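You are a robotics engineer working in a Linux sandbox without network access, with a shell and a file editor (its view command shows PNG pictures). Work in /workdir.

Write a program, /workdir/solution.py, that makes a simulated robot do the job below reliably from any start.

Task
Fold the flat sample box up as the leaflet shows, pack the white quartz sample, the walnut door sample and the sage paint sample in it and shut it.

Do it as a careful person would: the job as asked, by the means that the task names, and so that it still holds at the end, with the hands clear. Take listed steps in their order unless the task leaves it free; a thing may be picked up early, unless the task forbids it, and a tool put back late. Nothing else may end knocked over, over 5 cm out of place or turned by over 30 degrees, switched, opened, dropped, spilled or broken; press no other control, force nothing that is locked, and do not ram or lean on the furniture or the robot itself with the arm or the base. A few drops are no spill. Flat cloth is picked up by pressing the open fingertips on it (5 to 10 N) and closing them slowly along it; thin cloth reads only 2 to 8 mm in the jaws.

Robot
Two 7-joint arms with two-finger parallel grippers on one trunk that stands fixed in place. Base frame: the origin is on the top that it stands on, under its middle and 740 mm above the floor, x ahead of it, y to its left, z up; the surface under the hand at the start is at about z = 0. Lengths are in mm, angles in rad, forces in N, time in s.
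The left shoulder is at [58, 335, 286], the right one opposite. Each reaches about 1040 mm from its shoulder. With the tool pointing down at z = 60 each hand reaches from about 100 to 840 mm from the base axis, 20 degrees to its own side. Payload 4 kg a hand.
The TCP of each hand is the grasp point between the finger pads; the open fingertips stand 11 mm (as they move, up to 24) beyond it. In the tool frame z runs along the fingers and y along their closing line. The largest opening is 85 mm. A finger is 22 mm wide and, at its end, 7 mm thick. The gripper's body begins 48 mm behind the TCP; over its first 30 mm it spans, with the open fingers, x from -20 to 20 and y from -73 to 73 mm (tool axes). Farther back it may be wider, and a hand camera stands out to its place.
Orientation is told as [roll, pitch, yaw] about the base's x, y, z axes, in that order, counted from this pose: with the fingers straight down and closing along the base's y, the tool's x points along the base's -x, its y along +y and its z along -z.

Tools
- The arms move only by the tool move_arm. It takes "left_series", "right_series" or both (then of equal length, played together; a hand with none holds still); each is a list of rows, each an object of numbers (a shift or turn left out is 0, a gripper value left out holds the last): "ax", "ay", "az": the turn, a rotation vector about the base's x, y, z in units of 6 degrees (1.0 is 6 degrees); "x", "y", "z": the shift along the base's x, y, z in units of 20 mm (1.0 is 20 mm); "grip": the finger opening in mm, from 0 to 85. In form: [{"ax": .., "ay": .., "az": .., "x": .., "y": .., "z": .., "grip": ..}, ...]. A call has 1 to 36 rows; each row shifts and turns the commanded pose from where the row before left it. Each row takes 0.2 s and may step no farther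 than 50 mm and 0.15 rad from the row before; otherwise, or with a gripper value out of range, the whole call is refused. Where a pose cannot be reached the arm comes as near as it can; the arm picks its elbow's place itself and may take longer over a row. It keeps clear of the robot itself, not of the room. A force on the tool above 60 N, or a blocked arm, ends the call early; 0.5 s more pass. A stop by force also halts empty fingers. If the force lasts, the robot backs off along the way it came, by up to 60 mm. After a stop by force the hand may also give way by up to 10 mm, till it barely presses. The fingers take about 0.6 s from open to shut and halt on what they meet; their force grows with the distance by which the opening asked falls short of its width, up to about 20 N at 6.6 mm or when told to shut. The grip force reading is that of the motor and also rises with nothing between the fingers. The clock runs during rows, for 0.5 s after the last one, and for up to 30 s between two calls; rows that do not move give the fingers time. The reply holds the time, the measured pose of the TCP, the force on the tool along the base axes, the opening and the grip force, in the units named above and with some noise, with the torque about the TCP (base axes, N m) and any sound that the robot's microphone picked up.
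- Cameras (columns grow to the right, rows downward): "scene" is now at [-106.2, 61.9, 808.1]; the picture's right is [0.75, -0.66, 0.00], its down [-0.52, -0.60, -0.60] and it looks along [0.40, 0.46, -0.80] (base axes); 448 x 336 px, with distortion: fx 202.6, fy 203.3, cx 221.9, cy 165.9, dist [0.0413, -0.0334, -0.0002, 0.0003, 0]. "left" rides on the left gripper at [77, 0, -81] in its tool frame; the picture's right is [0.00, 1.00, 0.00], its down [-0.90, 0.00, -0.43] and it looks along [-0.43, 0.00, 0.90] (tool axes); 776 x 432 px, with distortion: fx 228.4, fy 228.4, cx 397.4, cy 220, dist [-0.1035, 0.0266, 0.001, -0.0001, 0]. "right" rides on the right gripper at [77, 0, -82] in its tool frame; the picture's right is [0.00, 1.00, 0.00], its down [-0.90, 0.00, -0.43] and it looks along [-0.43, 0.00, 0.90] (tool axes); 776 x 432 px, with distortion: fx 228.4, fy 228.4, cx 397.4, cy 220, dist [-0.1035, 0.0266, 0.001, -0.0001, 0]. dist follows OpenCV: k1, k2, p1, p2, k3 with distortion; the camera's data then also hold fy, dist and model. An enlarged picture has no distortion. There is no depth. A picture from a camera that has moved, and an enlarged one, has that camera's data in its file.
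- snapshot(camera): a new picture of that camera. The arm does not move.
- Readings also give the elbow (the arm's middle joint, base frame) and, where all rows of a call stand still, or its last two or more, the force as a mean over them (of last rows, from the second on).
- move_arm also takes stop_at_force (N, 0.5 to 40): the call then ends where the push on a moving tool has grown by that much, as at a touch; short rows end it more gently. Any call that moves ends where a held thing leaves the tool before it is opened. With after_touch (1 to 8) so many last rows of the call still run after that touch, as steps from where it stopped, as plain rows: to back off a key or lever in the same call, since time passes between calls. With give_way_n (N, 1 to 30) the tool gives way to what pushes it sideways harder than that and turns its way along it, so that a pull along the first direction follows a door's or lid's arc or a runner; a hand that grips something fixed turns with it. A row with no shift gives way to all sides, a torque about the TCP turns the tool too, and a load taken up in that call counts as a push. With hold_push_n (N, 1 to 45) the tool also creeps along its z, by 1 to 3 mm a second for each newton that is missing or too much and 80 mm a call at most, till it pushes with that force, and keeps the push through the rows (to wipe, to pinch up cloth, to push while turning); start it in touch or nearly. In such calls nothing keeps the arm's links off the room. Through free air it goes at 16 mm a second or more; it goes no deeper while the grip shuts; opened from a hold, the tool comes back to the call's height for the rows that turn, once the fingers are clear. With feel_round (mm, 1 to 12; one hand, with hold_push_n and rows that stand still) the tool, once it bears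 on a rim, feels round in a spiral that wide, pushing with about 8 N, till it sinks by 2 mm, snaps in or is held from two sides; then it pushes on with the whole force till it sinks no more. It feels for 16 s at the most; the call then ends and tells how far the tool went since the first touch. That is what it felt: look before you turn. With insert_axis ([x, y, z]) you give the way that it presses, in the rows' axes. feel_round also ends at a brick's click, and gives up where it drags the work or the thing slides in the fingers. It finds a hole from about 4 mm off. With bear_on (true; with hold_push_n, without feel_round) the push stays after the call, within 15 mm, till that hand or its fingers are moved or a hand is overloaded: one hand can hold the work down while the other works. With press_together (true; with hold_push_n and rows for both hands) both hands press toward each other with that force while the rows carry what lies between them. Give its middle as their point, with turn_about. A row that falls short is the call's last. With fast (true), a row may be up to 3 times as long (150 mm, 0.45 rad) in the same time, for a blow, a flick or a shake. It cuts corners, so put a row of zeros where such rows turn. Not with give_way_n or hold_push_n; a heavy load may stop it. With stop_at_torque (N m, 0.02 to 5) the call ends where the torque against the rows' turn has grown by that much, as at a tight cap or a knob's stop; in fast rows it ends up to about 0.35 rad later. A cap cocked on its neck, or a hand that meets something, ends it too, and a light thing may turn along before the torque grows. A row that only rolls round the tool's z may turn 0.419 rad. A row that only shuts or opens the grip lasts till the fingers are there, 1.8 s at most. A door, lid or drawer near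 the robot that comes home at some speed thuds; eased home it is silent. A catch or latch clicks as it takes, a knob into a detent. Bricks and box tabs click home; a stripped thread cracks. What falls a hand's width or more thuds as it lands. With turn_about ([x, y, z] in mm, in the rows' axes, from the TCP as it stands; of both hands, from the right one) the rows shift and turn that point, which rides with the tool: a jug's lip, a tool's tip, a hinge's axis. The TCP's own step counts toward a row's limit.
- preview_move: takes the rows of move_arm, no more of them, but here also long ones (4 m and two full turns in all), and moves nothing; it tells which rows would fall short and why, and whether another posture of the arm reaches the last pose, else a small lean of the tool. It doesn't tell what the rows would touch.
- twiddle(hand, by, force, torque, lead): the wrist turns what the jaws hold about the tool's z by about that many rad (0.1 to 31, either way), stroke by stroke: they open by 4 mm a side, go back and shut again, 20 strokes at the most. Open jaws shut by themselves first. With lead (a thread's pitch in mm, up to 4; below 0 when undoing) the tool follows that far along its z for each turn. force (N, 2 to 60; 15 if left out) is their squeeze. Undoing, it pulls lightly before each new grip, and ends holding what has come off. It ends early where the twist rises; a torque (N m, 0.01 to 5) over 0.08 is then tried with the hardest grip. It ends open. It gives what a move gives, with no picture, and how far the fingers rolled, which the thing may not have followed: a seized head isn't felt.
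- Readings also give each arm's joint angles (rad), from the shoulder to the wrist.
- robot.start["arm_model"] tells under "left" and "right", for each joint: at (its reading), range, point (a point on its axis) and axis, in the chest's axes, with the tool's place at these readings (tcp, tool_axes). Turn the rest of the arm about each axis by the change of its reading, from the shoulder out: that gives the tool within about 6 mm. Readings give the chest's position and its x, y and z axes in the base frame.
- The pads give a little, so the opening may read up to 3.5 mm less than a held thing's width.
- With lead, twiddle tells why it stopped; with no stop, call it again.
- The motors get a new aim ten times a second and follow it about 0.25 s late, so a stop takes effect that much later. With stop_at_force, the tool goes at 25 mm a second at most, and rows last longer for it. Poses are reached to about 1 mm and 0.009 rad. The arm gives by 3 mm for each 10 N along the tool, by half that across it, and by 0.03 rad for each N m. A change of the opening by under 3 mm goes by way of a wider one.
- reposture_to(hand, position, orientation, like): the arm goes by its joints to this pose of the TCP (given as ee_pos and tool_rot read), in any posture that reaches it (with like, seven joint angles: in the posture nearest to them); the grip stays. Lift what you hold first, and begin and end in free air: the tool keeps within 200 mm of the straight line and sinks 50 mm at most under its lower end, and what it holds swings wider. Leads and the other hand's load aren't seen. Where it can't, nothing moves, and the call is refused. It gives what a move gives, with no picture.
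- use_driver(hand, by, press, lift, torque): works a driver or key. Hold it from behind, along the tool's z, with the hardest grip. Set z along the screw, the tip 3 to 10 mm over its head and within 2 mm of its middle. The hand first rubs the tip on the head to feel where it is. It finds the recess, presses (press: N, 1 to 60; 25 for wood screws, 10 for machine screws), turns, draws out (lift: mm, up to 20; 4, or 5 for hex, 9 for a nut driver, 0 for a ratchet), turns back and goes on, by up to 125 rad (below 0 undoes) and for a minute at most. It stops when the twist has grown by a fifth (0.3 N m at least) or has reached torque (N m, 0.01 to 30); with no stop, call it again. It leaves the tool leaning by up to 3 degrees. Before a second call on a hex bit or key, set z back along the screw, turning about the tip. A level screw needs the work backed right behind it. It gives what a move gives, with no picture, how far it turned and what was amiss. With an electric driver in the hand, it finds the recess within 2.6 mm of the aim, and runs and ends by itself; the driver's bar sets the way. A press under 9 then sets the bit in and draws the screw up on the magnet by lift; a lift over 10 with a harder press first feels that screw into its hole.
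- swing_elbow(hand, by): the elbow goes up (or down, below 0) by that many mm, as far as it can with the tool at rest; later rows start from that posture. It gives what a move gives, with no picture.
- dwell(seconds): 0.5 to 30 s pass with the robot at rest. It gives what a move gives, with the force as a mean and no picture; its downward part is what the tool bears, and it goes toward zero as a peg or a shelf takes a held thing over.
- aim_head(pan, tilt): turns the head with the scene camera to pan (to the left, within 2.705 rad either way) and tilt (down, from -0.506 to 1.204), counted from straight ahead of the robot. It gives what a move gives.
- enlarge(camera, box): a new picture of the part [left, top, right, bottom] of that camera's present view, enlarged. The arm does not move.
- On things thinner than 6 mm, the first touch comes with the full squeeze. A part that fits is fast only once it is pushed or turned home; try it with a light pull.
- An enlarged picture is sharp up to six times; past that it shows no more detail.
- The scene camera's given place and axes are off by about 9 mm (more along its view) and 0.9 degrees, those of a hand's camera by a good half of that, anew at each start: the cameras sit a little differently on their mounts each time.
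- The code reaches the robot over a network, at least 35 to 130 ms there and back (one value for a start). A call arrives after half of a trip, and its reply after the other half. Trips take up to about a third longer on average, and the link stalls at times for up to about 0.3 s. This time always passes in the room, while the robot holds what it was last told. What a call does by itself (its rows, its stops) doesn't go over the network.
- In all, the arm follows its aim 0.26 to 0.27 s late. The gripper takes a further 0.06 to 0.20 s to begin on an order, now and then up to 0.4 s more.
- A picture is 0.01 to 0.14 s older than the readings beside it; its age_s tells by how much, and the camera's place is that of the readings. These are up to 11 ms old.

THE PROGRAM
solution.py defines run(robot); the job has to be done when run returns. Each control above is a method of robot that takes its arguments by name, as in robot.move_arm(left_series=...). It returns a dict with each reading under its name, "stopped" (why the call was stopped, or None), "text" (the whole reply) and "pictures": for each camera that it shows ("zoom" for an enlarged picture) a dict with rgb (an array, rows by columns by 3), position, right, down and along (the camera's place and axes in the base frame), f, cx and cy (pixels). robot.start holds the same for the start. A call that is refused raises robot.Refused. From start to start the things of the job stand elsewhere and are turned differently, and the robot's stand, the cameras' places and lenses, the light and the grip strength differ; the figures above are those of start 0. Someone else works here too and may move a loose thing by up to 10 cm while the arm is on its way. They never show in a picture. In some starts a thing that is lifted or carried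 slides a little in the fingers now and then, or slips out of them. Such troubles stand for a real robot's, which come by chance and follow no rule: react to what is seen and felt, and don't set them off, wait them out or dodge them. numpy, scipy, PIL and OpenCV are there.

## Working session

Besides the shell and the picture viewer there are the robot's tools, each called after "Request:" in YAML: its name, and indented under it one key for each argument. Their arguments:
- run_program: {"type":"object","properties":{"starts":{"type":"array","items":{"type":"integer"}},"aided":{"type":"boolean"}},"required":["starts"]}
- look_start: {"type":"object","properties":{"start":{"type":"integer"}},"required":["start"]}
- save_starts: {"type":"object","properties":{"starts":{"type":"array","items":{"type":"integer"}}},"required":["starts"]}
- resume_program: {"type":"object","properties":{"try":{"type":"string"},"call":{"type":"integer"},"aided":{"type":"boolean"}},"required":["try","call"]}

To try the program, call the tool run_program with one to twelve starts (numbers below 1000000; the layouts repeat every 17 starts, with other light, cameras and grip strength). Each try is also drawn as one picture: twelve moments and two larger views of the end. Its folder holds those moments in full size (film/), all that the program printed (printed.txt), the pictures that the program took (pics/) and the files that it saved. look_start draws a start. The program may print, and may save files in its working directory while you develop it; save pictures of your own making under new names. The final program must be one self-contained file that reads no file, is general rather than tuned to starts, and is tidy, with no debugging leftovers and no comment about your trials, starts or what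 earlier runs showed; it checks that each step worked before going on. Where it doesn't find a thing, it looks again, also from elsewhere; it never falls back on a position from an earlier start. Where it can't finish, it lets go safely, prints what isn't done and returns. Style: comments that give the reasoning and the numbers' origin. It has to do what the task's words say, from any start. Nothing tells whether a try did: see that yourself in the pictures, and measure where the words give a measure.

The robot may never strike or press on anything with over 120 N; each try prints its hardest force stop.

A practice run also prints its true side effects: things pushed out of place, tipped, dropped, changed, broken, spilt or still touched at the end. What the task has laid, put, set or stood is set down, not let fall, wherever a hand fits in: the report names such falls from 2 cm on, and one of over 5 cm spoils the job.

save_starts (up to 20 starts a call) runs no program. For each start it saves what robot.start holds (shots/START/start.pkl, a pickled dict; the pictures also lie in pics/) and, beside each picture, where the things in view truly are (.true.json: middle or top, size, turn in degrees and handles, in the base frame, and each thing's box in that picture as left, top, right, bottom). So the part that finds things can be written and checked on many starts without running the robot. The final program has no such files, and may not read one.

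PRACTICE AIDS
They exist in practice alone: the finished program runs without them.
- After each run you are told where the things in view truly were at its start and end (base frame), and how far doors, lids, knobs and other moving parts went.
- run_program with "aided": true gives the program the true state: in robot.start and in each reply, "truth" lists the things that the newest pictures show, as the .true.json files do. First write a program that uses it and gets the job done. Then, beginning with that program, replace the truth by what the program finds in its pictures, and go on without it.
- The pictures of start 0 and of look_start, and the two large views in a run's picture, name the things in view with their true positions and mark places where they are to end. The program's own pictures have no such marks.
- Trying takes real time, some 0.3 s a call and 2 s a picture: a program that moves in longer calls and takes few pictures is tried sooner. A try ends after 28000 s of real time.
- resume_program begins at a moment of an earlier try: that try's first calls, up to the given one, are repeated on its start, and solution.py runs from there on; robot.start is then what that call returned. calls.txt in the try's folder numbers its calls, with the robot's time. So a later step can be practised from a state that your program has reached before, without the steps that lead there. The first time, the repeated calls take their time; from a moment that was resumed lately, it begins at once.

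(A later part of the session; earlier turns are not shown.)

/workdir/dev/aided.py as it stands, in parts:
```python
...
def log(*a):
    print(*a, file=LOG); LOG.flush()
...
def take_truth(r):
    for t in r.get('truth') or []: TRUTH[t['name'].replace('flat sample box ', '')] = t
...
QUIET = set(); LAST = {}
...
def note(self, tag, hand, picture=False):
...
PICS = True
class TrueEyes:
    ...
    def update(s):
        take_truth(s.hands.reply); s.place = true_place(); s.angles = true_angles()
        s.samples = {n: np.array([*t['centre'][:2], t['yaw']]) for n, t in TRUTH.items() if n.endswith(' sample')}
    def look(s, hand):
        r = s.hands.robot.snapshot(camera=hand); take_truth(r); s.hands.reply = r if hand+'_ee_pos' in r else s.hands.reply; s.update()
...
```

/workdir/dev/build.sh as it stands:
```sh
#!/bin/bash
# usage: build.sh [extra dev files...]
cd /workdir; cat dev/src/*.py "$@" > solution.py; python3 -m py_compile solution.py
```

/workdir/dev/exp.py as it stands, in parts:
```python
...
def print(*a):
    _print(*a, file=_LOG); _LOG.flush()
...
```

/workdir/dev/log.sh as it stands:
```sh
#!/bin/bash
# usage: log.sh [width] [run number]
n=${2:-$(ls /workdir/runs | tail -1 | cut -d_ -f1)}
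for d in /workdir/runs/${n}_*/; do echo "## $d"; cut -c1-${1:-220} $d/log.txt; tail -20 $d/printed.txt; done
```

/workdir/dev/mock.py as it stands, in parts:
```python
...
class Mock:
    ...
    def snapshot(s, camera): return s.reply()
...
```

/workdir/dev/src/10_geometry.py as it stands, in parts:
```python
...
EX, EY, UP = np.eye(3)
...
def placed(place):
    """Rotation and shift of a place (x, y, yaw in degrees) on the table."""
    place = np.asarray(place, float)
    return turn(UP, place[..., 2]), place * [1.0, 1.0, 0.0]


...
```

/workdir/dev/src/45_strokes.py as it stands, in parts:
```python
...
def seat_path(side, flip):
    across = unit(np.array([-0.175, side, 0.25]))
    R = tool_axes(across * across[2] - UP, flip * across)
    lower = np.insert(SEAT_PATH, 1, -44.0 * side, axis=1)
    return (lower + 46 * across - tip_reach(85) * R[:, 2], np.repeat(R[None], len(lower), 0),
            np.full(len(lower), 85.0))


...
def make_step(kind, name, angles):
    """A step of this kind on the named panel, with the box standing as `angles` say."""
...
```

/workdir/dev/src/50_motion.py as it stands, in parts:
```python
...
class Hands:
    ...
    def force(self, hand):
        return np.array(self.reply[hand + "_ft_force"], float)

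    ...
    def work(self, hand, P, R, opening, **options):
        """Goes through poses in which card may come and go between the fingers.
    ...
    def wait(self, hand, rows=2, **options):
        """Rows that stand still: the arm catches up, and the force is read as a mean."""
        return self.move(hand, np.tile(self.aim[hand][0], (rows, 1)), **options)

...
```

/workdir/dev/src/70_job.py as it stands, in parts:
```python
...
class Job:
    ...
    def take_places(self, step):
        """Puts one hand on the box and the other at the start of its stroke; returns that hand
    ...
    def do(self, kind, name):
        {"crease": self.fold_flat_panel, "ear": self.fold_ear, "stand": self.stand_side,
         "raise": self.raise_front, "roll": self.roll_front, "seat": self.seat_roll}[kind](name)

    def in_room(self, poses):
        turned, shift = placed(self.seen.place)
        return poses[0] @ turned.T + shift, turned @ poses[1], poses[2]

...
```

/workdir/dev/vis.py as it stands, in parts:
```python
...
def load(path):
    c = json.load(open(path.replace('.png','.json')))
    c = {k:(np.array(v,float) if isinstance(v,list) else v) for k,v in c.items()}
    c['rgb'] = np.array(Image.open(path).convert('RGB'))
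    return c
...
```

View /workdir/tmp/maps.png

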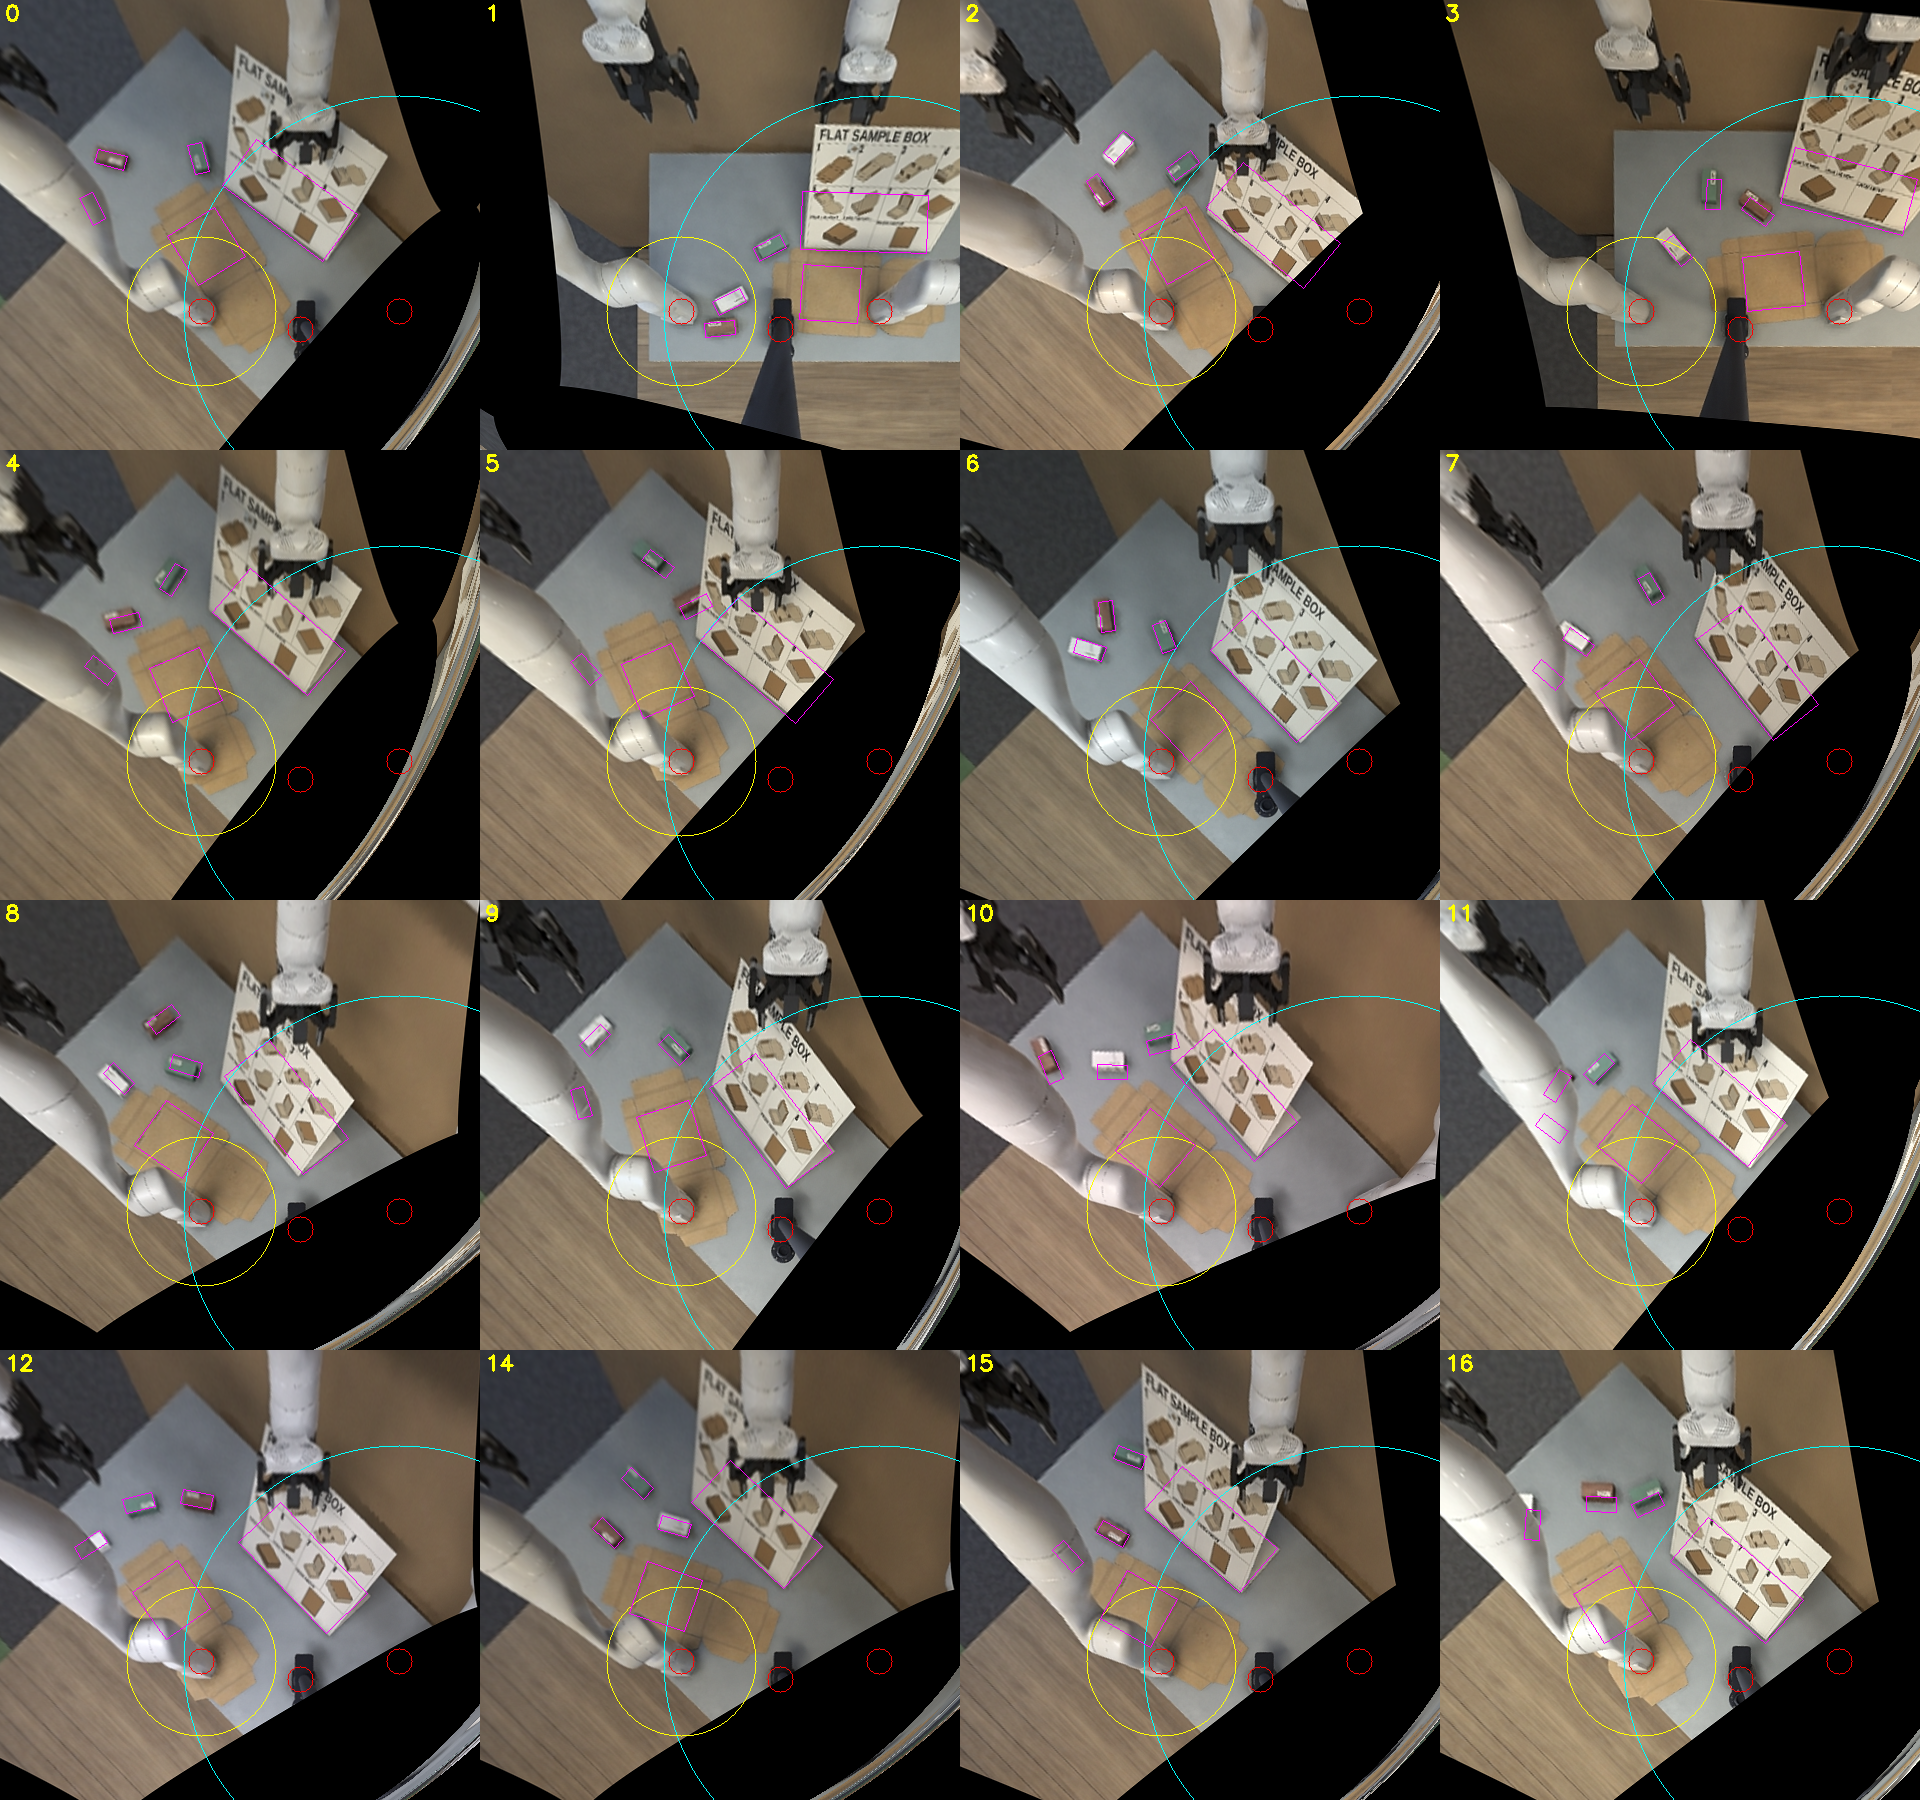

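View /workdir/tmp/leaf.png

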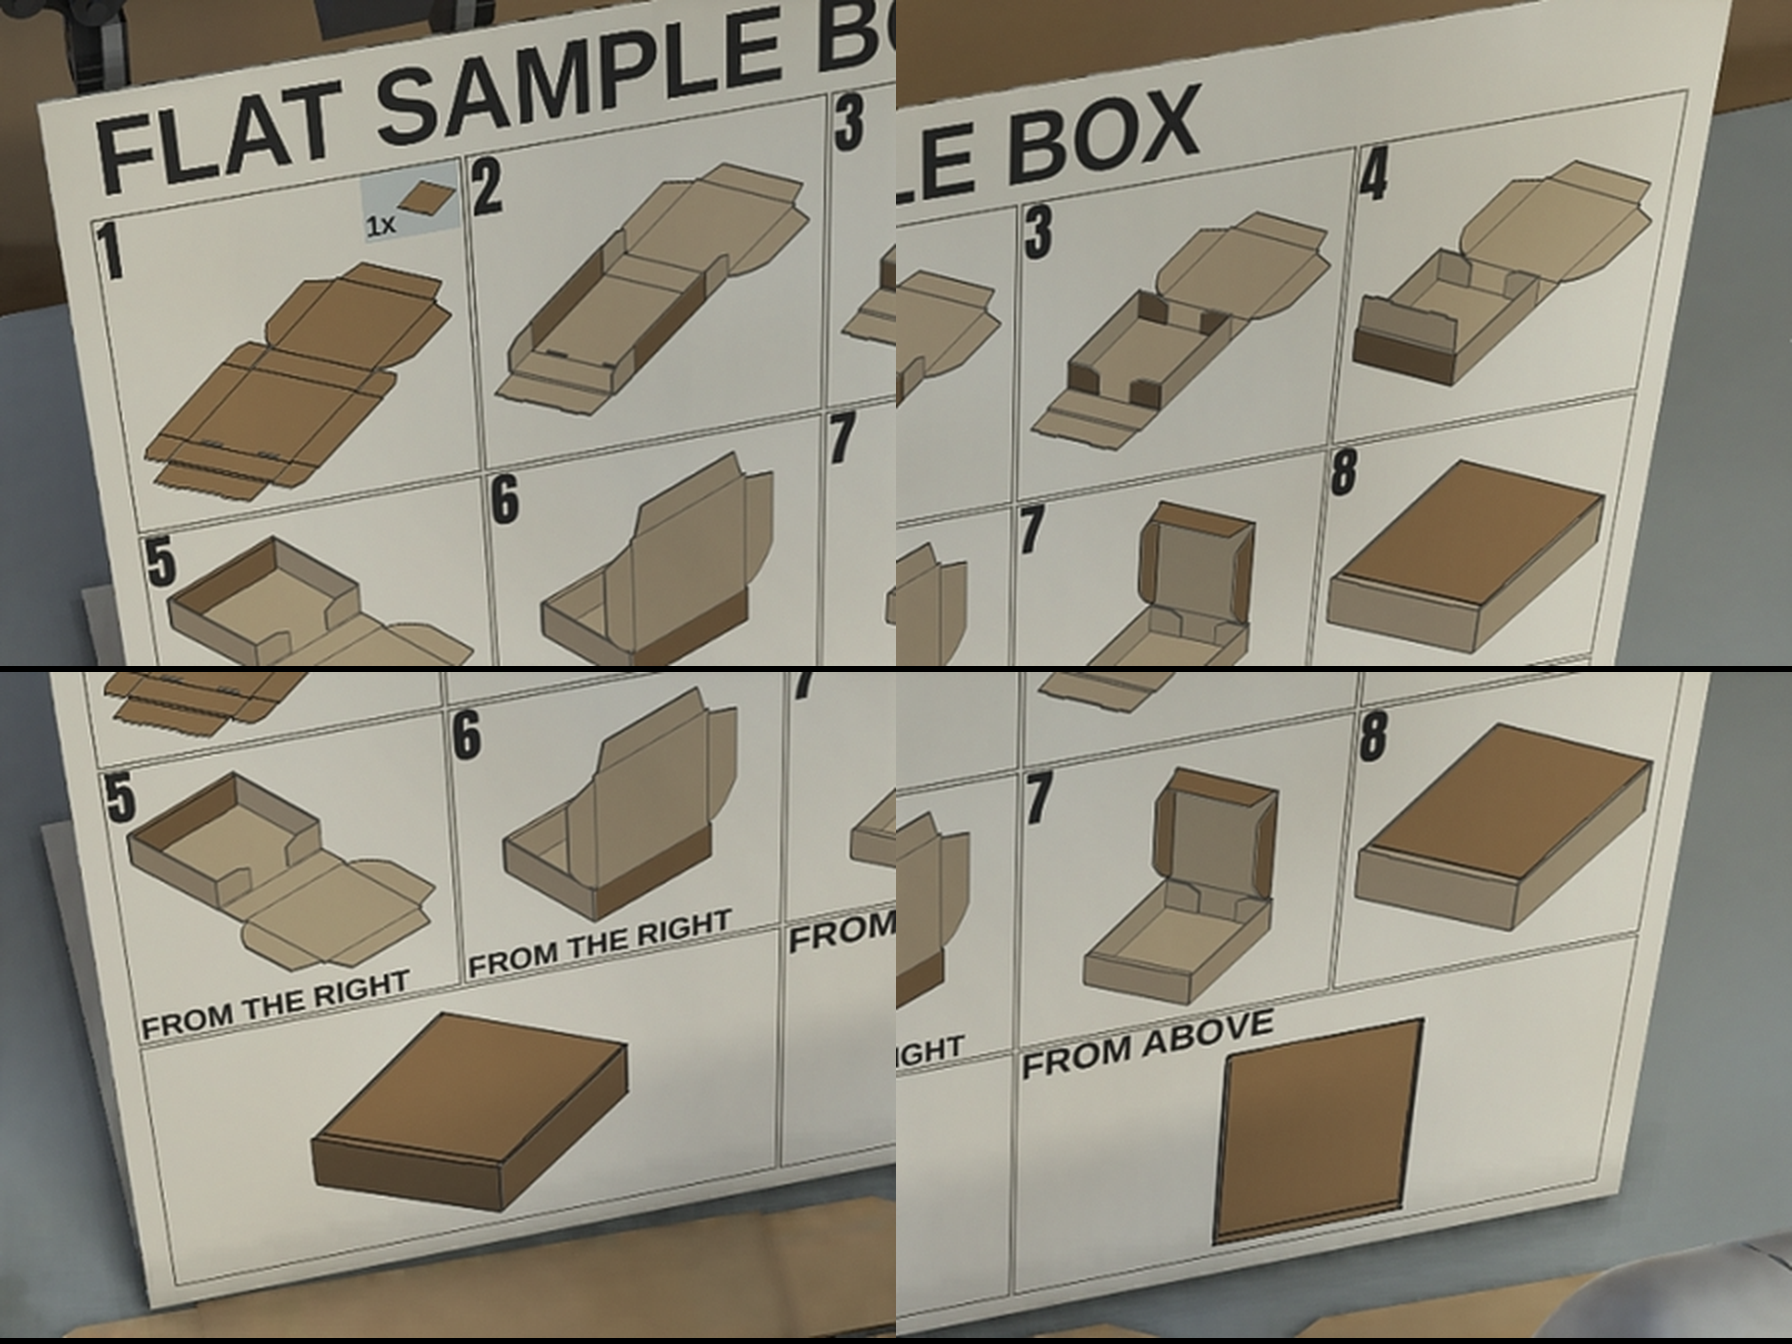

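```bash
cd /workdir; ls runs | tail -20; dev/log.sh 230 034 | head -120; python3 -c "
import json
d=json.load(open('shots/9/pics/000_scene.true.json'))
for t in d['things']: print(t)
print({k:v for k,v in d.items() if k!='things'})"
```

```text
019_start9
020_start4
020_start9
021_start9
022_start9
023_start9
024_start9
025_start9
026_start9
027_start9
028_start9
029_start9
030_start9
031_start9
032_start9
033_start9
034_start4
034_start9
035_start5
035_start9
## /workdir/runs/034_start4/
== left side
   60 creased r tip=-49,-67,13 e=0,0,0 F=-11,-13,33 w=0 oF=0,10,43  lbe=-79 lfe=-79 ls=162 box=[318. 380.  23.]t0
   62 done r tip=-50,-99,83 e=0,0,0 F=0,0,0 w=0 oF=0,10,43  lbe=-42 lfe=-42 ls=91
== right side
  110 creased l tip=50,67,13 e=0,0,0 F=-5,0,33 w=0 oF=-2,-9,44  llw=0 ls=90 rbe=-79 rfe=-79 rs=162 box=[322. 383.  21.]t0
  112 done l tip=49,99,94 e=0,0,0 F=1,0,0 w=0 oF=-2,-9,44  rbe=-41 rfe=-41 rs=90
== left front ear
  149 done l tip=105,-55,78 e=0,0,0 F=0,0,0 w=0 oF=-7,-7,41  lbe=-41 lfe=77 ls=83 rs=89 wt=0 box=[321. 389.  21.]t0
== left back ear
  179 done r tip=-110,-58,78 e=-1,0,0 F=0,0,0 w=0 oF=-5,1,42  fw=0 lbe=80 ls=79 box=[320. 382.  21.]t0
== right front ear
  206 done l tip=110,55,78 e=0,0,0 F=0,1,1 w=0 oF=-7,-8,42  rbe=-40 rfe=77 rs=83 box=[323. 389.  21.]t0
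== right back ear
  220 done l tip=-117,60,77 e=0,1,-1 F=0,0,-1 w=0 oF=-7,-7,43  rbe=79 rs=77 box=[324. 390.  21.]t0
== inner wall
  254 creased l tip=135,0,5 e=0,0,0 F=-6,1,34 w=0 oF=-7,-1,42  iw=155 wt=25 box=[323. 391.  21.]t0
  256 done l tip=162,0,93 e=0,0,0 F=0,0,0 w=0 oF=-6,-2,43  fw=0 iw=89 ls=78 wt=11
== front wall
TROUBLE its edge slips off the fingertips
  289 trouble l tip=148,-1,0 e=-1,-1,0 F=-1,-1,0 w=0 oF=0,0,0  box=[305. 383.  21.]t0
  289 trouble r tip=-50,-45,6 e=0,0,0 F=0,0,0 w=0 oF=-1,-1,0  
## /workdir/runs/034_start9/
== left side
   49 creased r tip=-49,-63,14 e=0,0,0 F=-8,-10,35 w=0 oF=0,10,40  lbe=-76 lfe=-79 ls=162 box=[312. 363.  17.]t0
   50 done r tip=-53,-102,85 e=0,0,0 F=0,0,0 w=0 oF=0,9,42  lbe=-40 lfe=-41 ls=90 box=[312. 362.  17.]t0
== right side
  107 creased l tip=50,66,12 e=0,0,0 F=-3,-2,33 w=0 oF=-2,-9,44  llw=0 rbe=-79 rfe=-79 rs=161 box=[317. 363.  15.]t0
  109 done l tip=50,99,95 e=0,0,0 F=0,1,-1 w=0 oF=-2,-10,44  rbe=-41 rfe=-41 rs=90
== left front ear
  125 done l tip=111,-54,79 e=0,1,1 F=1,0,-1 w=0 oF=-1,-8,44  lfe=77 ls=83 box=[317. 364.  15.]t0
== left back ear
  163 done r tip=-110,-59,77 e=0,-1,0 F=0,-1,0 w=0 oF=-5,2,44  lbe=82 ls=80 box=[314. 360.  15.]t0
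== right front ear
  189 done l tip=110,54,78 e=0,-1,0 F=0,0,0 w=0 oF=-6,-8,42  lbe=81 rfe=77 rs=83 wt=0 box=[317. 366.  15.]t0
== right back ear
  203 done l tip=-116,59,78 e=0,0,0 F=1,1,0 w=0 oF=-5,-6,41  rbe=79 rs=78 box=[317. 367.  15.]t0
== inner wall
  240 creased l tip=134,0,5 e=0,0,0 F=-6,2,33 w=0 oF=-7,-4,44  iw=155 wt=25 box=[317. 368.  15.]t0
  242 done l tip=163,1,93 e=0,0,0 F=0,0,0 w=0 oF=-8,-4,44  fw=0 iw=89 ls=78 rs=77 wt=11
== front wall
  271 done l tip=144,0,108 e=2,0,0 F=0,0,0 w=0 oF=-6,-1,44  fw=39 iw=84 rs=78 wt=10 box=[316. 368.  15.]t0
== roll
  280 roll 2 l tip=95,0,53 e=1,0,1 F=-1,0,0 w=80 oF=-7,-1,44  fw=45
  282 roll 3 l tip=67,0,73 e=1,0,1 F=3,-1,-2 w=80 oF=-7,-1,44  fw=89 lfe=89 rfe=89
  284 roll 4 l tip=85,0,58 e=1,0,2 F=3,1,0 w=34 oF=-7,0,44  iw=81 lfe=90 rfe=90 wt=9
  285 roll 5 l tip=85,0,51 e=1,0,3 F=1,1,7 w=27 oF=-6,0,44  fw=91 iw=86 lfe=92 ls=79 rfe=92 rs=79 wt=10 box=[317. 368.  15.]t0
  287 roll 6 l tip=87,0,51 e=1,0,12 F=-2,-1,27 w=24 oF=-6,-1,43  fw=90 iw=96 lfe=90 ls=80 rfe=90 rs=80
  288 roll 7 l tip=87,0,50 e=-1,0,17 F=-10,2,46 w=23 oF=-6,0,44  iw=103 ls=81 rs=81 wt=12
TROUBLE the left hand was stopped: stopped in row 2 (left hand): the force on the tool passed its limit at 63 N (the readings are from after the stop); the commanded pose is now the measured one
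  289 trouble l tip=87,0,47 e=0,0,0 F=0,-1,5 w=22 oF=-1,-2,3 ['stopped in row 2 (left hand): the force on the tool passed its limit at 63 N (the readings are from after the '] iw=109 ls=82 rs=82 wt=13 box=[316. 368.  15.]t0
  289 trouble r tip=-49,-45,3 e=0,0,1 F=-1,-2,3 w=0 oF=0,-1,5 ['stopped in row 2 (left hand): the force on the tool passed its limit at 63 N (the readings are from after the '] 
{'name': 'flat sample box', 'centre': [312.0, 362.0, 2.0], 'size': [183.0, 193.0, 3.0], 'yaw': 108.0, 'tilt': 0, 'foot_top_z': [0.0, 3.0], 'box': [234, 145, 286, 194]}
{'name': 'white quartz sample', 'centre': [632.0, 616.0, 10.0], 'size': [100.0, 48.0, 20.0], 'yaw': -45.0, 'tilt': 0, 'foot_top_z': [0.0, 20.0], 'box': [262, 102, 281, 112]}
{'name': 'flat sample box inside', 'top': [310.0, 361.0, 3.0], 'size': [156.0, 156.0], 'yaw': 108.0}
{'name': 'walnut door sample', 'centre': [423.0, 663.0, 10.0], 'size': [100.0, 48.0, 20.0], 'yaw': 16.0, 'tilt': 0, 'foot_top_z': [0.0, 20.0]}
{'name': 'sage paint sample', 'centre': [600.0, 354.0, 10.0], 'size': [100.0, 48.0, 20.0], 'yaw': -135.0, 'tilt': 0, 'foot_top_z': [0.0, 20.0], 'box': [298, 130, 310, 149]}
{'name': 'sample box leaflet', 'centre': [364.0, 30.0, 133.0], 'size': [420.0, 193.0, 265.0], 'yaw': -142.0, 'tilt': 0, 'foot_top_z': [0.0, 265.0], 'box': [296, 139, 399, 287]}
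{'name': 'flat sample box right front ear', 'centre': [392.0, 511.0, 2.0], 'handles': [[415.0, 514.0, 2.0]], 'moves': 'turns', 'axis': [0.31, -0.95, 0.0], 'pivot': [364.0, 502.0, 2.0], 'now': -0.0, 'shut_open': [90.0, 0.0], 'box': [243, 135, 257, 145]}
{'name': 'flat sample box wall top', 'centre': [456.0, 408.0, 2.0], 'moves': 'turns', 'axis': [0.31, -0.95, 0.0], 'pivot': [452.0, 407.0, 2.0], 'now': -0.0, 'shut_open': [90.0, 0.0], 'box': [258, 138, 291, 156]}
{'name': 'flat sample box front wall', 'centre': [428.0, 399.0, 2.0], 'moves': 'turns', 'axis': [0.31, -0.95, 0.0], 'pivot': [404.0, 391.0, 2.0], 'now': -0.0, 'shut_open': [90.0, 0.0], 'box': [252, 139, 291, 164]}
{'name': 'flat sample box inner wall', 'centre': [483.0, 417.0, 2.0], 'handles': [[499.0, 423.0, 2.0]], 'moves': 'turns', 'axis': [0.31, -0.95, 0.0], 'pivot': [459.0, 409.0, 2.0], 'now': 0.0, 'shut_open': [90.0, 0.0], 'box': [259, 133, 295, 155]}
{'name': 'flat sample box right side', 'centre': [276.0, 473.0, 2.0], 'moves': 'turns', 'axis': [0.95, 0.31, 0.0], 'pivot': [284.0, 448.0, 2.0], 'now': 0.0, 'shut_open': [90.0, 0.0], 'box': [229, 142, 251, 167]}
{'name': 'flat sample box left front ear', 'centre': [465.0, 288.0, 2.0], 'handles': [[483.0, 305.0, 2.0]], 'moves': 'turns', 'axis': [0.31, -0.95, 0.0], 'pivot': [437.0, 279.0, 2.0], 'now': -0.0, 'shut_open': [90.0, 0.0], 'box': [287, 156, 299, 169]}
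{'name': 'flat sample box left side', 'centre': [348.0, 250.0, 2.0], 'moves': 'turns', 'axis': [-0.95, -0.31, 0.0], 'pivot': [340.0, 275.0, 2.0], 'now': 0.0, 'shut_open': [90.0, 0.0], 'box': [266, 164, 296, 201]}
{'name': 'flat sample box left back ear', 'centre': [233.0, 213.0, 2.0], 'handles': [[209.0, 215.0, 2.0]], 'moves': 'turns', 'axis': [-0.31, 0.95, 0.0], 'pivot': [260.0, 221.0, 2.0], 'now': 0.0, 'shut_open': [90.0, 0.0], 'box': [260, 195, 276, 210]}
{'name': 'flat sample box right back ear', 'centre': [160.0, 435.0, 2.0], 'handles': [[140.0, 424.0, 2.0]], 'moves': 'turns', 'axis': [-0.31, 0.95, 0.0], 'pivot': [187.0, 445.0, 2.0], 'now': 0.0, 'shut_open': [90.0, 0.0]}
{'name': 'flat sample box back wall', 'centre': [196.0, 324.0, 2.0], 'moves': 'turns', 'axis': [-0.31, 0.95, 0.0], 'pivot': [220.0, 332.0, 2.0], 'now': -0.0, 'shut_open': [90.0, 0.0], 'box': [232, 176, 266, 204]}
{'time_s': 0.0}
```

```bash
cd /workdir; sed -n '92,140p' runs/034_start9/calls.txt | cut -c1-150; echo; cat dev/run3.py | head -50; sed -n '45,75p' runs/035_start5/calls.txt | cut -c1-200
```

```text
92 196.4 s move_arm
93 201.2 s move_arm
94 203.3 s move_arm
95 207.3 s move_arm
96 208.6 s reposture_to
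97 208.9 s snapshot
98 210.8 s move_arm
99 212.2 s move_arm
100 214.0 s move_arm
101 215.6 s move_arm
102 217.4 s move_arm
103 218.9 s move_arm
104 220.3 s move_arm
105 221.8 s move_arm
106 223.3 s move_arm
107 224.7 s move_arm
108 226.2 s move_arm
109 228.6 s move_arm
110 229.9 s move_arm
111 235.7 s move_arm
112 239.6 s move_arm
113 241.5 s move_arm
114 242.7 s move_arm
115 242.8 s snapshot
116 244.7 s move_arm
117 246.2 s move_arm
118 248.0 s move_arm
119 249.4 s move_arm
120 251.4 s move_arm
121 252.8 s move_arm
122 254.3 s move_arm
123 255.8 s move_arm
124 257.2 s move_arm
125 258.7 s move_arm
126 260.2 s move_arm
127 261.6 s move_arm
128 263.5 s move_arm
129 264.9 s move_arm
130 269.4 s move_arm
131 270.9 s move_arm
132 275.5 s move_arm
133 276.6 s reposture_to
134 276.8 s snapshot
135 277.7 s move_arm
136 279.1 s move_arm
137 280.5 s move_arm
138 282.2 s move_arm
139 283.7 s move_arm
140 285.1 s move_arm

Eyes = TrueEyes
START = 9; QUIET = set(); PICS=False
def seat_path(side, flip):
    c = unit(np.array([-0.175, side*1.0, 0.25]))
    R = tool_axes(-UP + c*c[2], flip*c)
    pts = np.array([(166, 80), (160, 31), (138, 33), (120, 39), (109.5, 43), (109.5, 32), (109.5, 80)], float)
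    low = np.c_[pts[:,0], np.full(len(pts), -side*44.), pts[:,1]]
    P = low + 46*c - tip_reach(85)*R[:,2]
    return P, np.repeat(R[None], len(P), 0), np.full(len(P), 85.)
def run(robot):
    job = Job(robot); hands=job.hands
    job.holder='right'; hands.grip={'left':0,'right':0}
    job.seen.look('right'); job.seen.look('left')
    try:
        hand, choice = job.take_places(make_step("roll", job.seen.angles))
        P, R, opening = roll_path(*choice)
        turned, shift = placed(job.seen.place)
        hands.work(hand, P[:2] @ turned.T + shift, turned @ R[:2], opening[:2], step=15.)
        hands.work(hand, P[2:-1] @ turned.T + shift, turned @ R[2:-1], opening[2:-1], step=7.0, angle=0.06)
        hands.set_grip(hand, 0); hands.wait(hand, 8)
        job.note("squeezed", hand, True)
        hands.set_grip(hand, 24)
        hands.work(hand, P[-1:] @ turned.T + shift, turned @ R[-1:], opening[-1:], step=20.0)
        job.note("done", hand, True); job.seen.update()
        st = make_step("roll", job.seen.angles)
        st.work = Ways(seat_path, [(0,(s,f)) for s in (-1,1) for f in (-1,1)], room=-20)
        hand, choice = job.take_places(st); log(choice)
        P, R, opening = seat_path(*choice)
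        turned, shift = placed(job.seen.place); P = P @ turned.T + shift; R = turned @ R
        for k in range(5):
            hands.work(hand, P[k:k+1], R[k:k+1], opening[k:k+1], step=8.); job.note(f"seat {k}", hand)
        for k in range(9):
            hands.work(hand, [hands.aim[hand][0]-3.5*UP], R[:1], opening[:1], step=2.); job.note(f"press {k}", hand)
            if hands.force(hand)[2] > 42: break
        take_truth(robot.snapshot(camera='right')); robot.snapshot(camera='left')
        hands.work(hand, P[-1:], R[-1:], opening[-1:], step=8.); job.note("up", hand)
    except Trouble as t:
        log('TROUBLE', t); job.note('trouble', 'left')
    robot.snapshot(camera='left')
45 82.5 s move_arm
46 83.4 s move_arm
47 85.2 s move_arm
48 86.7 s move_arm
49 88.1 s move_arm
50 89.5 s move_arm
51 91.0 s move_arm
52 92.4 s move_arm
53 93.8 s move_arm
54 95.2 s move_arm
55 96.7 s move_arm
56 98.1 s move_arm
57 99.5 s move_arm
58 101.0 s move_arm
59 102.4 s move_arm
60 103.8 s move_arm
61 105.2 s move_arm
62 108.3 s move_arm
63 110.1 s move_arm
64 112.0 s move_arm
65 112.8 s move_arm
66 114.5 s move_arm
67 115.9 s move_arm
68 117.4 s move_arm
69 118.8 s move_arm
70 120.2 s move_arm
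71 121.6 s move_arm
72 123.1 s move_arm
73 124.5 s move_arm
74 125.9 s move_arm
75 127.3 s move_arm
```

```bash
cd /workdir; cat > dev/run5.py <<'EOF'
Eyes = TrueEyes
START = 9; QUIET = set(); PICS = False
def run(robot):
    job = Job(robot); hands = job.hands
    job.holder = 'right'; hands.grip = {'left': 0, 'right': 0}
    job.seen.look('right'); job.seen.look('left')
    for kind, name in [("stand", "right side"), ("stand", "left side"), ("roll", "front wall"), ("seat", "front wall")]:
        log('==', kind, name)
        try:
            job.do(kind, name)
        except Trouble as t:
            log('TROUBLE', t); job.note('trouble', 'left'); break
        job.seen.update()
    robot.snapshot(camera='right'); robot.snapshot(camera='left')
EOF
dev/build.sh dev/truthroom.py dev/aided.py dev/run5.py
```

```text
(no output)
```

Request:
resume_program:
  try: "034_start9"
  call: 131
  aided: true

```text
start 9: the program ran to its end; ended at 402 s after 72 calls; force stops 0; side effects: sample box is still touched; picture: runs/036_start9/film.png
truly, at the start (base frame, mm): flat sample box middle [312.0, 362.0, 2.0], turned 108.0 degrees; white quartz sample middle [632.0, 616.0, 10.0], turned -45.0 degrees; flat sample box inside top [310.0, 361.0, 3.0], turned 108.0 degrees; walnut door sample middle [423.0, 663.0, 10.0], turned 16.0 degrees; sage paint sample middle [600.0, 354.0, 10.0], turned -135.0 degrees; sample box leaflet middle [364.0, 30.0, 133.0], turned -142.0 degrees; flat sample box right front ear middle [392.0, 511.0, 2.0], turned to -0.0 degrees (shut 90.0, open 0.0); flat sample box wall top middle [456.0, 408.0, 2.0], turned to -0.0 degrees (shut 90.0, open 0.0); flat sample box front wall middle [428.0, 399.0, 2.0],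 turned to -0.0 degrees (shut 90.0, open 0.0); flat sample box inner wall middle [483.0, 417.0, 2.0], turned to 0.0 degrees (shut 90.0, open 0.0); flat sample box right side middle [276.0, 473.0, 2.0], turned to 0.0 degrees (shut 90.0, open 0.0); flat sample box left front ear middle [465.0, 288.0, 2.0], turned to -0.0 degrees (shut 90.0, open 0.0); flat sample box left side middle [348.0, 250.0, 2.0], turned to 0.0 degrees (shut 90.0, open 0.0); flat sample box left back ear middle [233.0, 213.0, 2.0], turned to 0.0 degrees (shut 90.0, open 0.0); flat sample box right back ear middle [160.0, 435.0, 2.0], turned to 0.0 degrees (shut 90.0, open 0.0); flat sample box back wall middle [196.0, 324.0, 2.0], turned to -0.0 degrees (shut 90.0, open 0.0)
truly, at the end (base frame, mm): flat sample box middle [319.0, 366.0, 1.0], turned 105.0 degrees; white quartz sample middle [632.0, 616.0, 10.0], turned -45.0 degrees; flat sample box inside top [317.0, 366.0, 3.0], turned 105.0 degrees; walnut door sample middle [423.0, 663.0, 10.0], turned 16.0 degrees; sage paint sample middle [600.0, 354.0, 10.0], turned -135.0 degrees; flat sample box inner wall middle [420.0, 393.0, 56.0], turned to 75.6 degrees (shut 90.0, open 0.0); flat sample box left back ear middle [241.0, 279.0, 27.0], turned to 80.8 degrees (shut 90.0, open 0.0); flat sample box wall top middle [443.0, 399.0, 45.0], turned to 35.0 degrees (shut 90.0, open 0.0); flat sample box left side middle [343.0, 277.0, 27.0], turned to 89.0 degrees (shut 90.0, open 0.0); flat sample box front wall middle [428.0, 395.0, 22.0], turned to 51.9 degrees (shut 90.0, open 0.0); flat sample box back wall middle [201.0, 335.0, 2.0], turned to 0.5 degrees (shut 90.0, open 0.0); flat sample box left front ear middle [427.0, 330.0,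 28.0], turned to 86.6 degrees (shut 90.0, open 0.0); flat sample box right front ear middle [395.0, 451.0, 28.0], turned to 86.6 degrees (shut 90.0, open 0.0); flat sample box right back ear middle [207.0, 402.0, 27.0], turned to 78.8 degrees (shut 90.0, open 0.0); flat sample box right side middle [295.0, 455.0, 27.0], turned to 89.0 degrees (shut 90.0, open 0.0); flat sample box lid middle [88.0, 305.0, 2.0], turned to -0.6 degrees (shut 90.0, open 0.0)
truly, parts that move: flat sample box right front ear turns from 90 (shut) to 0 (open) degrees: -0 at the start, -78.8 to 153.2 on the way, 86.6 at the end; flat sample box wall top turns from 90 (shut) to 0 (open) degrees: -0 at the start, -0 to 63.6 on the way, 35 at the end; flat sample box front wall turns from 90 (shut) to 0 (open) degrees: -0 at the start, -0.3 to 90.6 on the way, 51.9 at the end; flat sample box inner wall turns from 90 (shut) to 0 (open) degrees: 0 at the start, 0 to 154.8 on the way, 75.6 at the end; flat sample box right side turns from 90 (shut) to 0 (open) degrees: 0 at the start, 0 to 161.5 on the way, 89 at the end; flat sample box left front ear turns from 90 (shut) to 0 (open) degrees: -0 at the start, -78.9 to 150.5 on the way, 86.6 at the end; flat sample box left side turns from 90 (shut) to 0 (open) degrees: 0 at the start, 0 to 161.7 on the way, 89 at the end; flat sample box left back ear turns from 90 (shut) to 0 (open) degrees: 0 at the start, -75.7 to 157.9 on the way, 80.8 at the end
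```

```bash
cd /workdir; dev/log.sh 200
```

```text
## /workdir/runs/036_start9/
== stand right side
  278 pushed l tip=1,102,30 e=1,5,0 F=0,11,1 w=0 oF=-6,0,43  fw=37 iw=84 lbe=81 lfe=76 ls=78 rbe=79 rfe=88 rs=92 wt=10 box=[317. 366.  15.]t0
  280 done l tip=0,117,78 e=0,1,0 F=0,0,-1 w=0 oF=-7,-1,42  rfe=85 rs=90 box=[317. 365.  15.]t0
== stand left side
  281 let go r tip=-52,-56,19 e=0,0,0 F=-1,-1,-2 w=0 oF=0,1,-1  lid=0 rs=89 box=[318. 358.  14.]t0
  319 pushed r tip=-55,-103,32 e=0,-5,0 F=-1,-11,4 w=0 oF=-4,0,42  bw=0 fw=36 lfe=88 ls=92
  321 done r tip=-56,-117,79 e=0,0,-1 F=0,1,0 w=0 oF=-3,-1,43  lfe=86 ls=90
== roll front wall
  322 let go l tip=0,1,46 e=0,0,0 F=0,0,-1 w=0 oF=1,1,0  
  359 roll 2 l tip=93,0,53 e=0,0,0 F=0,0,0 w=80 oF=-6,-9,41  fw=48 ls=89 rfe=86 rs=88 box=[320. 363.  14.]t0
  360 roll 3 l tip=68,0,73 e=1,0,1 F=3,0,-2 w=80 oF=-7,-10,41  fw=90 lfe=90 ls=88 rfe=90 rs=87
  362 roll 4 l tip=84,0,59 e=0,0,2 F=2,1,1 w=34 oF=-6,-9,40  box=[318. 364.  15.]t0
  363 roll 5 l tip=85,-1,50 e=0,-1,1 F=3,-1,1 w=27 oF=-7,-11,43  iw=94 wt=11
  365 roll 6 l tip=86,-1,42 e=0,-1,2 F=2,-1,1 w=22 oF=-7,-9,42  iw=120 wt=14
  366 roll 7 l tip=89,-1,36 e=0,-1,3 F=0,1,7 w=18 oF=-7,-9,42  iw=132 rs=88 wt=20
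  368 roll 8 l tip=91,-1,31 e=-2,-1,6 F=-5,0,16 w=14 oF=-6,-9,42  iw=128 ls=89 wt=38 box=[318. 365.  15.]t0
  370 squeezed l tip=93,-1,29 e=0,0,4 F=-1,-1,8 w=10 oF=-5,-8,42  fw=91 iw=124 rs=89 wt=54
  372 dragged l tip=94,0,24 e=1,0,12 F=-5,0,32 w=9 oF=-5,-7,42  fw=90 iw=120 wt=59 box=[319. 365.  15.]t0
  375 held l tip=94,0,23 e=1,0,12 F=-5,-1,31 w=9 oF=-5,-7,40  iw=119 wt=60
  378 done l tip=93,0,85 e=0,0,1 F=-1,0,-1 w=31 oF=-4,-7,41  fw=52 iw=88 lfe=87 rfe=86 wt=31
== seat front wall
  386 upright l tip=102,-1,54 e=1,-1,0 F=1,0,-1 w=85 oF=-4,-7,42  fw=89 lfe=90 rfe=90 rs=88 box=[319. 366.  15.]t0
  387 press 0 l tip=102,-1,52 e=0,-1,1 F=3,-1,2 w=85 oF=-5,-5,42  
  388 press 1 l tip=103,-1,49 e=1,-1,2 F=3,-1,1 w=85 oF=-4,-6,43  
  390 press 2 l tip=103,-1,48 e=1,-1,4 F=2,1,7 w=86 oF=-5,-6,42  fw=88
  391 press 3 l tip=103,0,47 e=1,-1,7 F=2,0,14 w=86 oF=-4,-5,42  fw=87 lfe=89 lid=-1 rfe=89 wt=36
  392 press 4 l tip=104,0,46 e=2,-1,10 F=2,1,19 w=86 oF=-5,-6,41  fw=86 wt=41
  393 press 5 l tip=106,0,45 e=4,-1,12 F=3,1,27 w=86 oF=-5,-6,41  fw=84 wt=46
  394 press 6 l tip=105,0,45 e=4,-1,15 F=3,1,33 w=86 oF=-5,-5,41  iw=86 wt=49
  395 press 7 l tip=106,0,44 e=4,0,18 F=1,2,37 w=86 oF=-4,-6,40  iw=77 wt=54
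  396 press 8 l tip=106,1,43 e=5,0,20 F=2,2,45 w=86 oF=-5,-5,41  fw=82 iw=65 wt=61
  399 held l tip=106,1,43 e=5,0,20 F=3,1,45 w=86 oF=-4,-5,41  iw=62 rs=89 wt=64
  401 done l tip=101,-1,91 e=0,-1,0 F=-1,0,-1 w=85 oF=-5,-5,41  fw=52 iw=76 lfe=87 rfe=87 wt=35
```

```bash
cd /workdir; grep -n -E " 37[5-9]\.| 38[0-3]\." runs/036_start9/calls.txt; head -3 runs/036_start9/calls.txt
cat > dev/run5.py <<'EOF'
Eyes = TrueEyes
START = 9; QUIET = set(); PICS = False
def run(robot):
    job = Job(robot); hands = job.hands
    job.holder = 'right'; hands.grip = {'left': 30, 'right': 0}
    job.seen.look('right'); job.seen.look('left')
    try:
        hand, choice = job.take_places(make_step("seat", "front wall", job.seen.angles))
        P, R, opening = job.in_room(seat_path(*choice))
        out = placed(job.seen.place)[0][:, 0]
        hands.work(hand, P[:2], R[:2], opening[:2], step=20.0)
        hands.work(hand, P[2:5], R[2:5], opening[2:5], step=8.0)
        hands.work(hand, [P[4] - 4*out], R[:1], opening[:1], step=2.0)
        job.note("upright", hand)
        for k in range(11):
            hands.work(hand, [hands.aim[hand][0] - 3.0 * UP - 0.6*out], R[:1], opening[:1], step=2.0)
            job.note(f"press {k}", hand)
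            if hands.force(hand)[2] > 46: break
        take_truth(robot.snapshot(camera='right'))
        hands.wait(hand, 12)
        job.note("held", hand)
        hands.work(hand, P[-1:], R[-1:], opening[-1:], step=8.0)
        job.note("done", hand)
    except Trouble as t:
        log('TROUBLE', t); job.note('trouble', 'left')
    robot.snapshot(camera='right'); robot.snapshot(camera='left')
EOF
dev/build.sh dev/truthroom.py dev/aided.py dev/run5.py
```

```text
185:185 376.6 s move_arm
186:186 378.1 s move_arm
187:187 382.6 s move_arm
188:188 382.7 s snapshot
1 1.6 s move_arm
2 4.3 s reposture_to
3 7.0 s reposture_to
```

Request:
resume_program:
  try: "036_start9"
  call: 186
  aided: true

```text
start 9: the program ran to its end; ended at 407 s after 24 calls; force stops 0; side effects: sample box is still touched; picture: runs/037_start9/film.png
truly, at the start (base frame, mm): flat sample box middle [312.0, 362.0, 2.0], turned 108.0 degrees; white quartz sample middle [632.0, 616.0, 10.0], turned -45.0 degrees; flat sample box inside top [310.0, 361.0, 3.0], turned 108.0 degrees; walnut door sample middle [423.0, 663.0, 10.0], turned 16.0 degrees; sage paint sample middle [600.0, 354.0, 10.0], turned -135.0 degrees; sample box leaflet middle [364.0, 30.0, 133.0], turned -142.0 degrees; flat sample box right front ear middle [392.0, 511.0, 2.0], turned to -0.0 degrees (shut 90.0, open 0.0); flat sample box wall top middle [456.0, 408.0, 2.0], turned to -0.0 degrees (shut 90.0, open 0.0); flat sample box front wall middle [428.0, 399.0, 2.0], turned to -0.0 degrees (shut 90.0, open 0.0); flat sample box inner wall middle [483.0, 417.0, 2.0], turned to 0.0 degrees (shut 90.0, open 0.0); flat sample box right side middle [276.0, 473.0, 2.0], turned to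 0.0 degrees (shut 90.0, open 0.0); flat sample box left front ear middle [465.0, 288.0, 2.0], turned to -0.0 degrees (shut 90.0, open 0.0); flat sample box left side middle [348.0, 250.0, 2.0], turned to 0.0 degrees (shut 90.0, open 0.0); flat sample box left back ear middle [233.0, 213.0, 2.0], turned to 0.0 degrees (shut 90.0, open 0.0); flat sample box right back ear middle [160.0, 435.0, 2.0], turned to 0.0 degrees (shut 90.0, open 0.0); flat sample box back wall middle [196.0, 324.0, 2.0], turned to -0.0 degrees (shut 90.0, open 0.0)
truly, at the end (base frame, mm): flat sample box middle [319.0, 366.0, 1.0], turned 105.0 degrees; white quartz sample middle [632.0, 616.0, 10.0], turned -45.0 degrees; flat sample box inside top [317.0, 366.0, 3.0], turned 105.0 degrees; walnut door sample middle [423.0, 663.0, 10.0], turned 16.0 degrees; sage paint sample middle [600.0, 354.0, 10.0], turned -135.0 degrees; flat sample box inner wall middle [418.0, 392.0, 53.0], turned to 79.6 degrees (shut 90.0, open 0.0); flat sample box left back ear middle [240.0, 279.0, 28.0], turned to 80.7 degrees (shut 90.0, open 0.0); flat sample box wall top middle [443.0, 399.0, 45.0], turned to 39.0 degrees (shut 90.0, open 0.0); flat sample box left side middle [342.0, 277.0, 27.0], turned to 88.7 degrees (shut 90.0, open 0.0); flat sample box front wall middle [427.0, 395.0, 22.0], turned to 51.9 degrees (shut 90.0, open 0.0); flat sample box back wall middle [201.0, 335.0, 2.0], turned to 0.5 degrees (shut 90.0, open 0.0); flat sample box left front ear middle [427.0, 329.0, 28.0], turned to 86.3 degrees (shut 90.0, open 0.0); flat sample box right front ear middle [395.0, 451.0, 28.0], turned to 86.3 degrees (shut 90.0, open 0.0); flat sample box right back ear middle [207.0, 403.0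, 28.0], turned to 78.7 degrees (shut 90.0, open 0.0); flat sample box right side middle [295.0, 455.0, 27.0], turned to 88.7 degrees (shut 90.0, open 0.0); flat sample box lid middle [87.0, 305.0, 2.0], turned to -0.5 degrees (shut 90.0, open 0.0)
truly, parts that move: flat sample box right front ear turns from 90 (shut) to 0 (open) degrees: -0 at the start, -0 to 90 on the way, 86.3 at the end; flat sample box wall top turns from 90 (shut) to 0 (open) degrees: -0 at the start, -0 to 81.8 on the way, 39 at the end; flat sample box front wall turns from 90 (shut) to 0 (open) degrees: -0 at the start, -0 to 90.6 on the way, 51.9 at the end; flat sample box inner wall turns from 90 (shut) to 0 (open) degrees: 0 at the start, 0 to 132 on the way, 79.6 at the end; flat sample box right side turns from 90 (shut) to 0 (open) degrees: 0 at the start, 0 to 92 on the way, 88.7 at the end; flat sample box left front ear turns from 90 (shut) to 0 (open) degrees: -0 at the start, -0 to 90 on the way, 86.3 at the end; flat sample box left side turns from 90 (shut) to 0 (open) degrees: 0 at the start, 0 to 92 on the way, 88.7 at the end; flat sample box left back ear turns from 90 (shut) to 0 (open) degrees: 0 at the start, 0 to 80.9 on the way, 80.7 at the end
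```

```bash
cd /workdir; dev/log.sh 220
```

```text
## /workdir/runs/037_start9/
  388 upright l tip=101,0,53 e=3,0,0 F=7,0,-2 w=85 oF=-5,-7,42  fw=90 iw=88 lbe=81 lfe=90 ls=89 rbe=79 rfe=90 rs=88 wt=30 box=[319. 365.  15.]t0
  389 press 0 l tip=101,0,53 e=4,0,2 F=6,3,2 w=85 oF=-5,-7,42  
  390 press 1 l tip=101,-2,51 e=4,-2,3 F=6,0,3 w=86 oF=-6,-7,42  
  391 press 2 l tip=101,-3,49 e=5,-2,4 F=7,0,6 w=86 oF=-5,-7,41  
  392 press 3 l tip=101,-3,49 e=5,-2,6 F=8,-1,9 w=86 oF=-5,-7,40  wt=31
  394 press 4 l tip=101,-2,48 e=6,-2,8 F=7,-1,17 w=86 oF=-5,-7,42  wt=34
  395 press 5 l tip=101,-2,47 e=6,-2,11 F=7,0,21 w=86 oF=-5,-7,40  wt=37
  396 press 6 l tip=100,-2,47 e=6,-2,13 F=7,-1,28 w=86 oF=-5,-5,41  lid=-1 wt=41
  397 press 7 l tip=100,-2,46 e=7,-2,16 F=8,1,32 w=86 oF=-5,-7,41  wt=46 box=[319. 366.  15.]t0
  398 press 8 l tip=100,-2,46 e=8,-2,18 F=5,0,40 w=87 oF=-5,-6,41  wt=52
  399 press 9 l tip=100,-2,45 e=8,-2,20 F=5,-1,42 w=87 oF=-4,-5,41  wt=59
  400 press 10 l tip=100,-2,43 e=9,-2,21 F=7,1,45 w=87 oF=-5,-5,41  fw=89 iw=86 rs=89 wt=81
  403 held l tip=100,-2,43 e=9,-2,21 F=7,2,44 w=87 oF=-5,-5,41  iw=85 wt=82
  407 done l tip=101,0,91 e=-1,1,0 F=0,-1,0 w=85 oF=-5,-4,42  fw=52 iw=80 lfe=86 lid=-0 wt=39
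```

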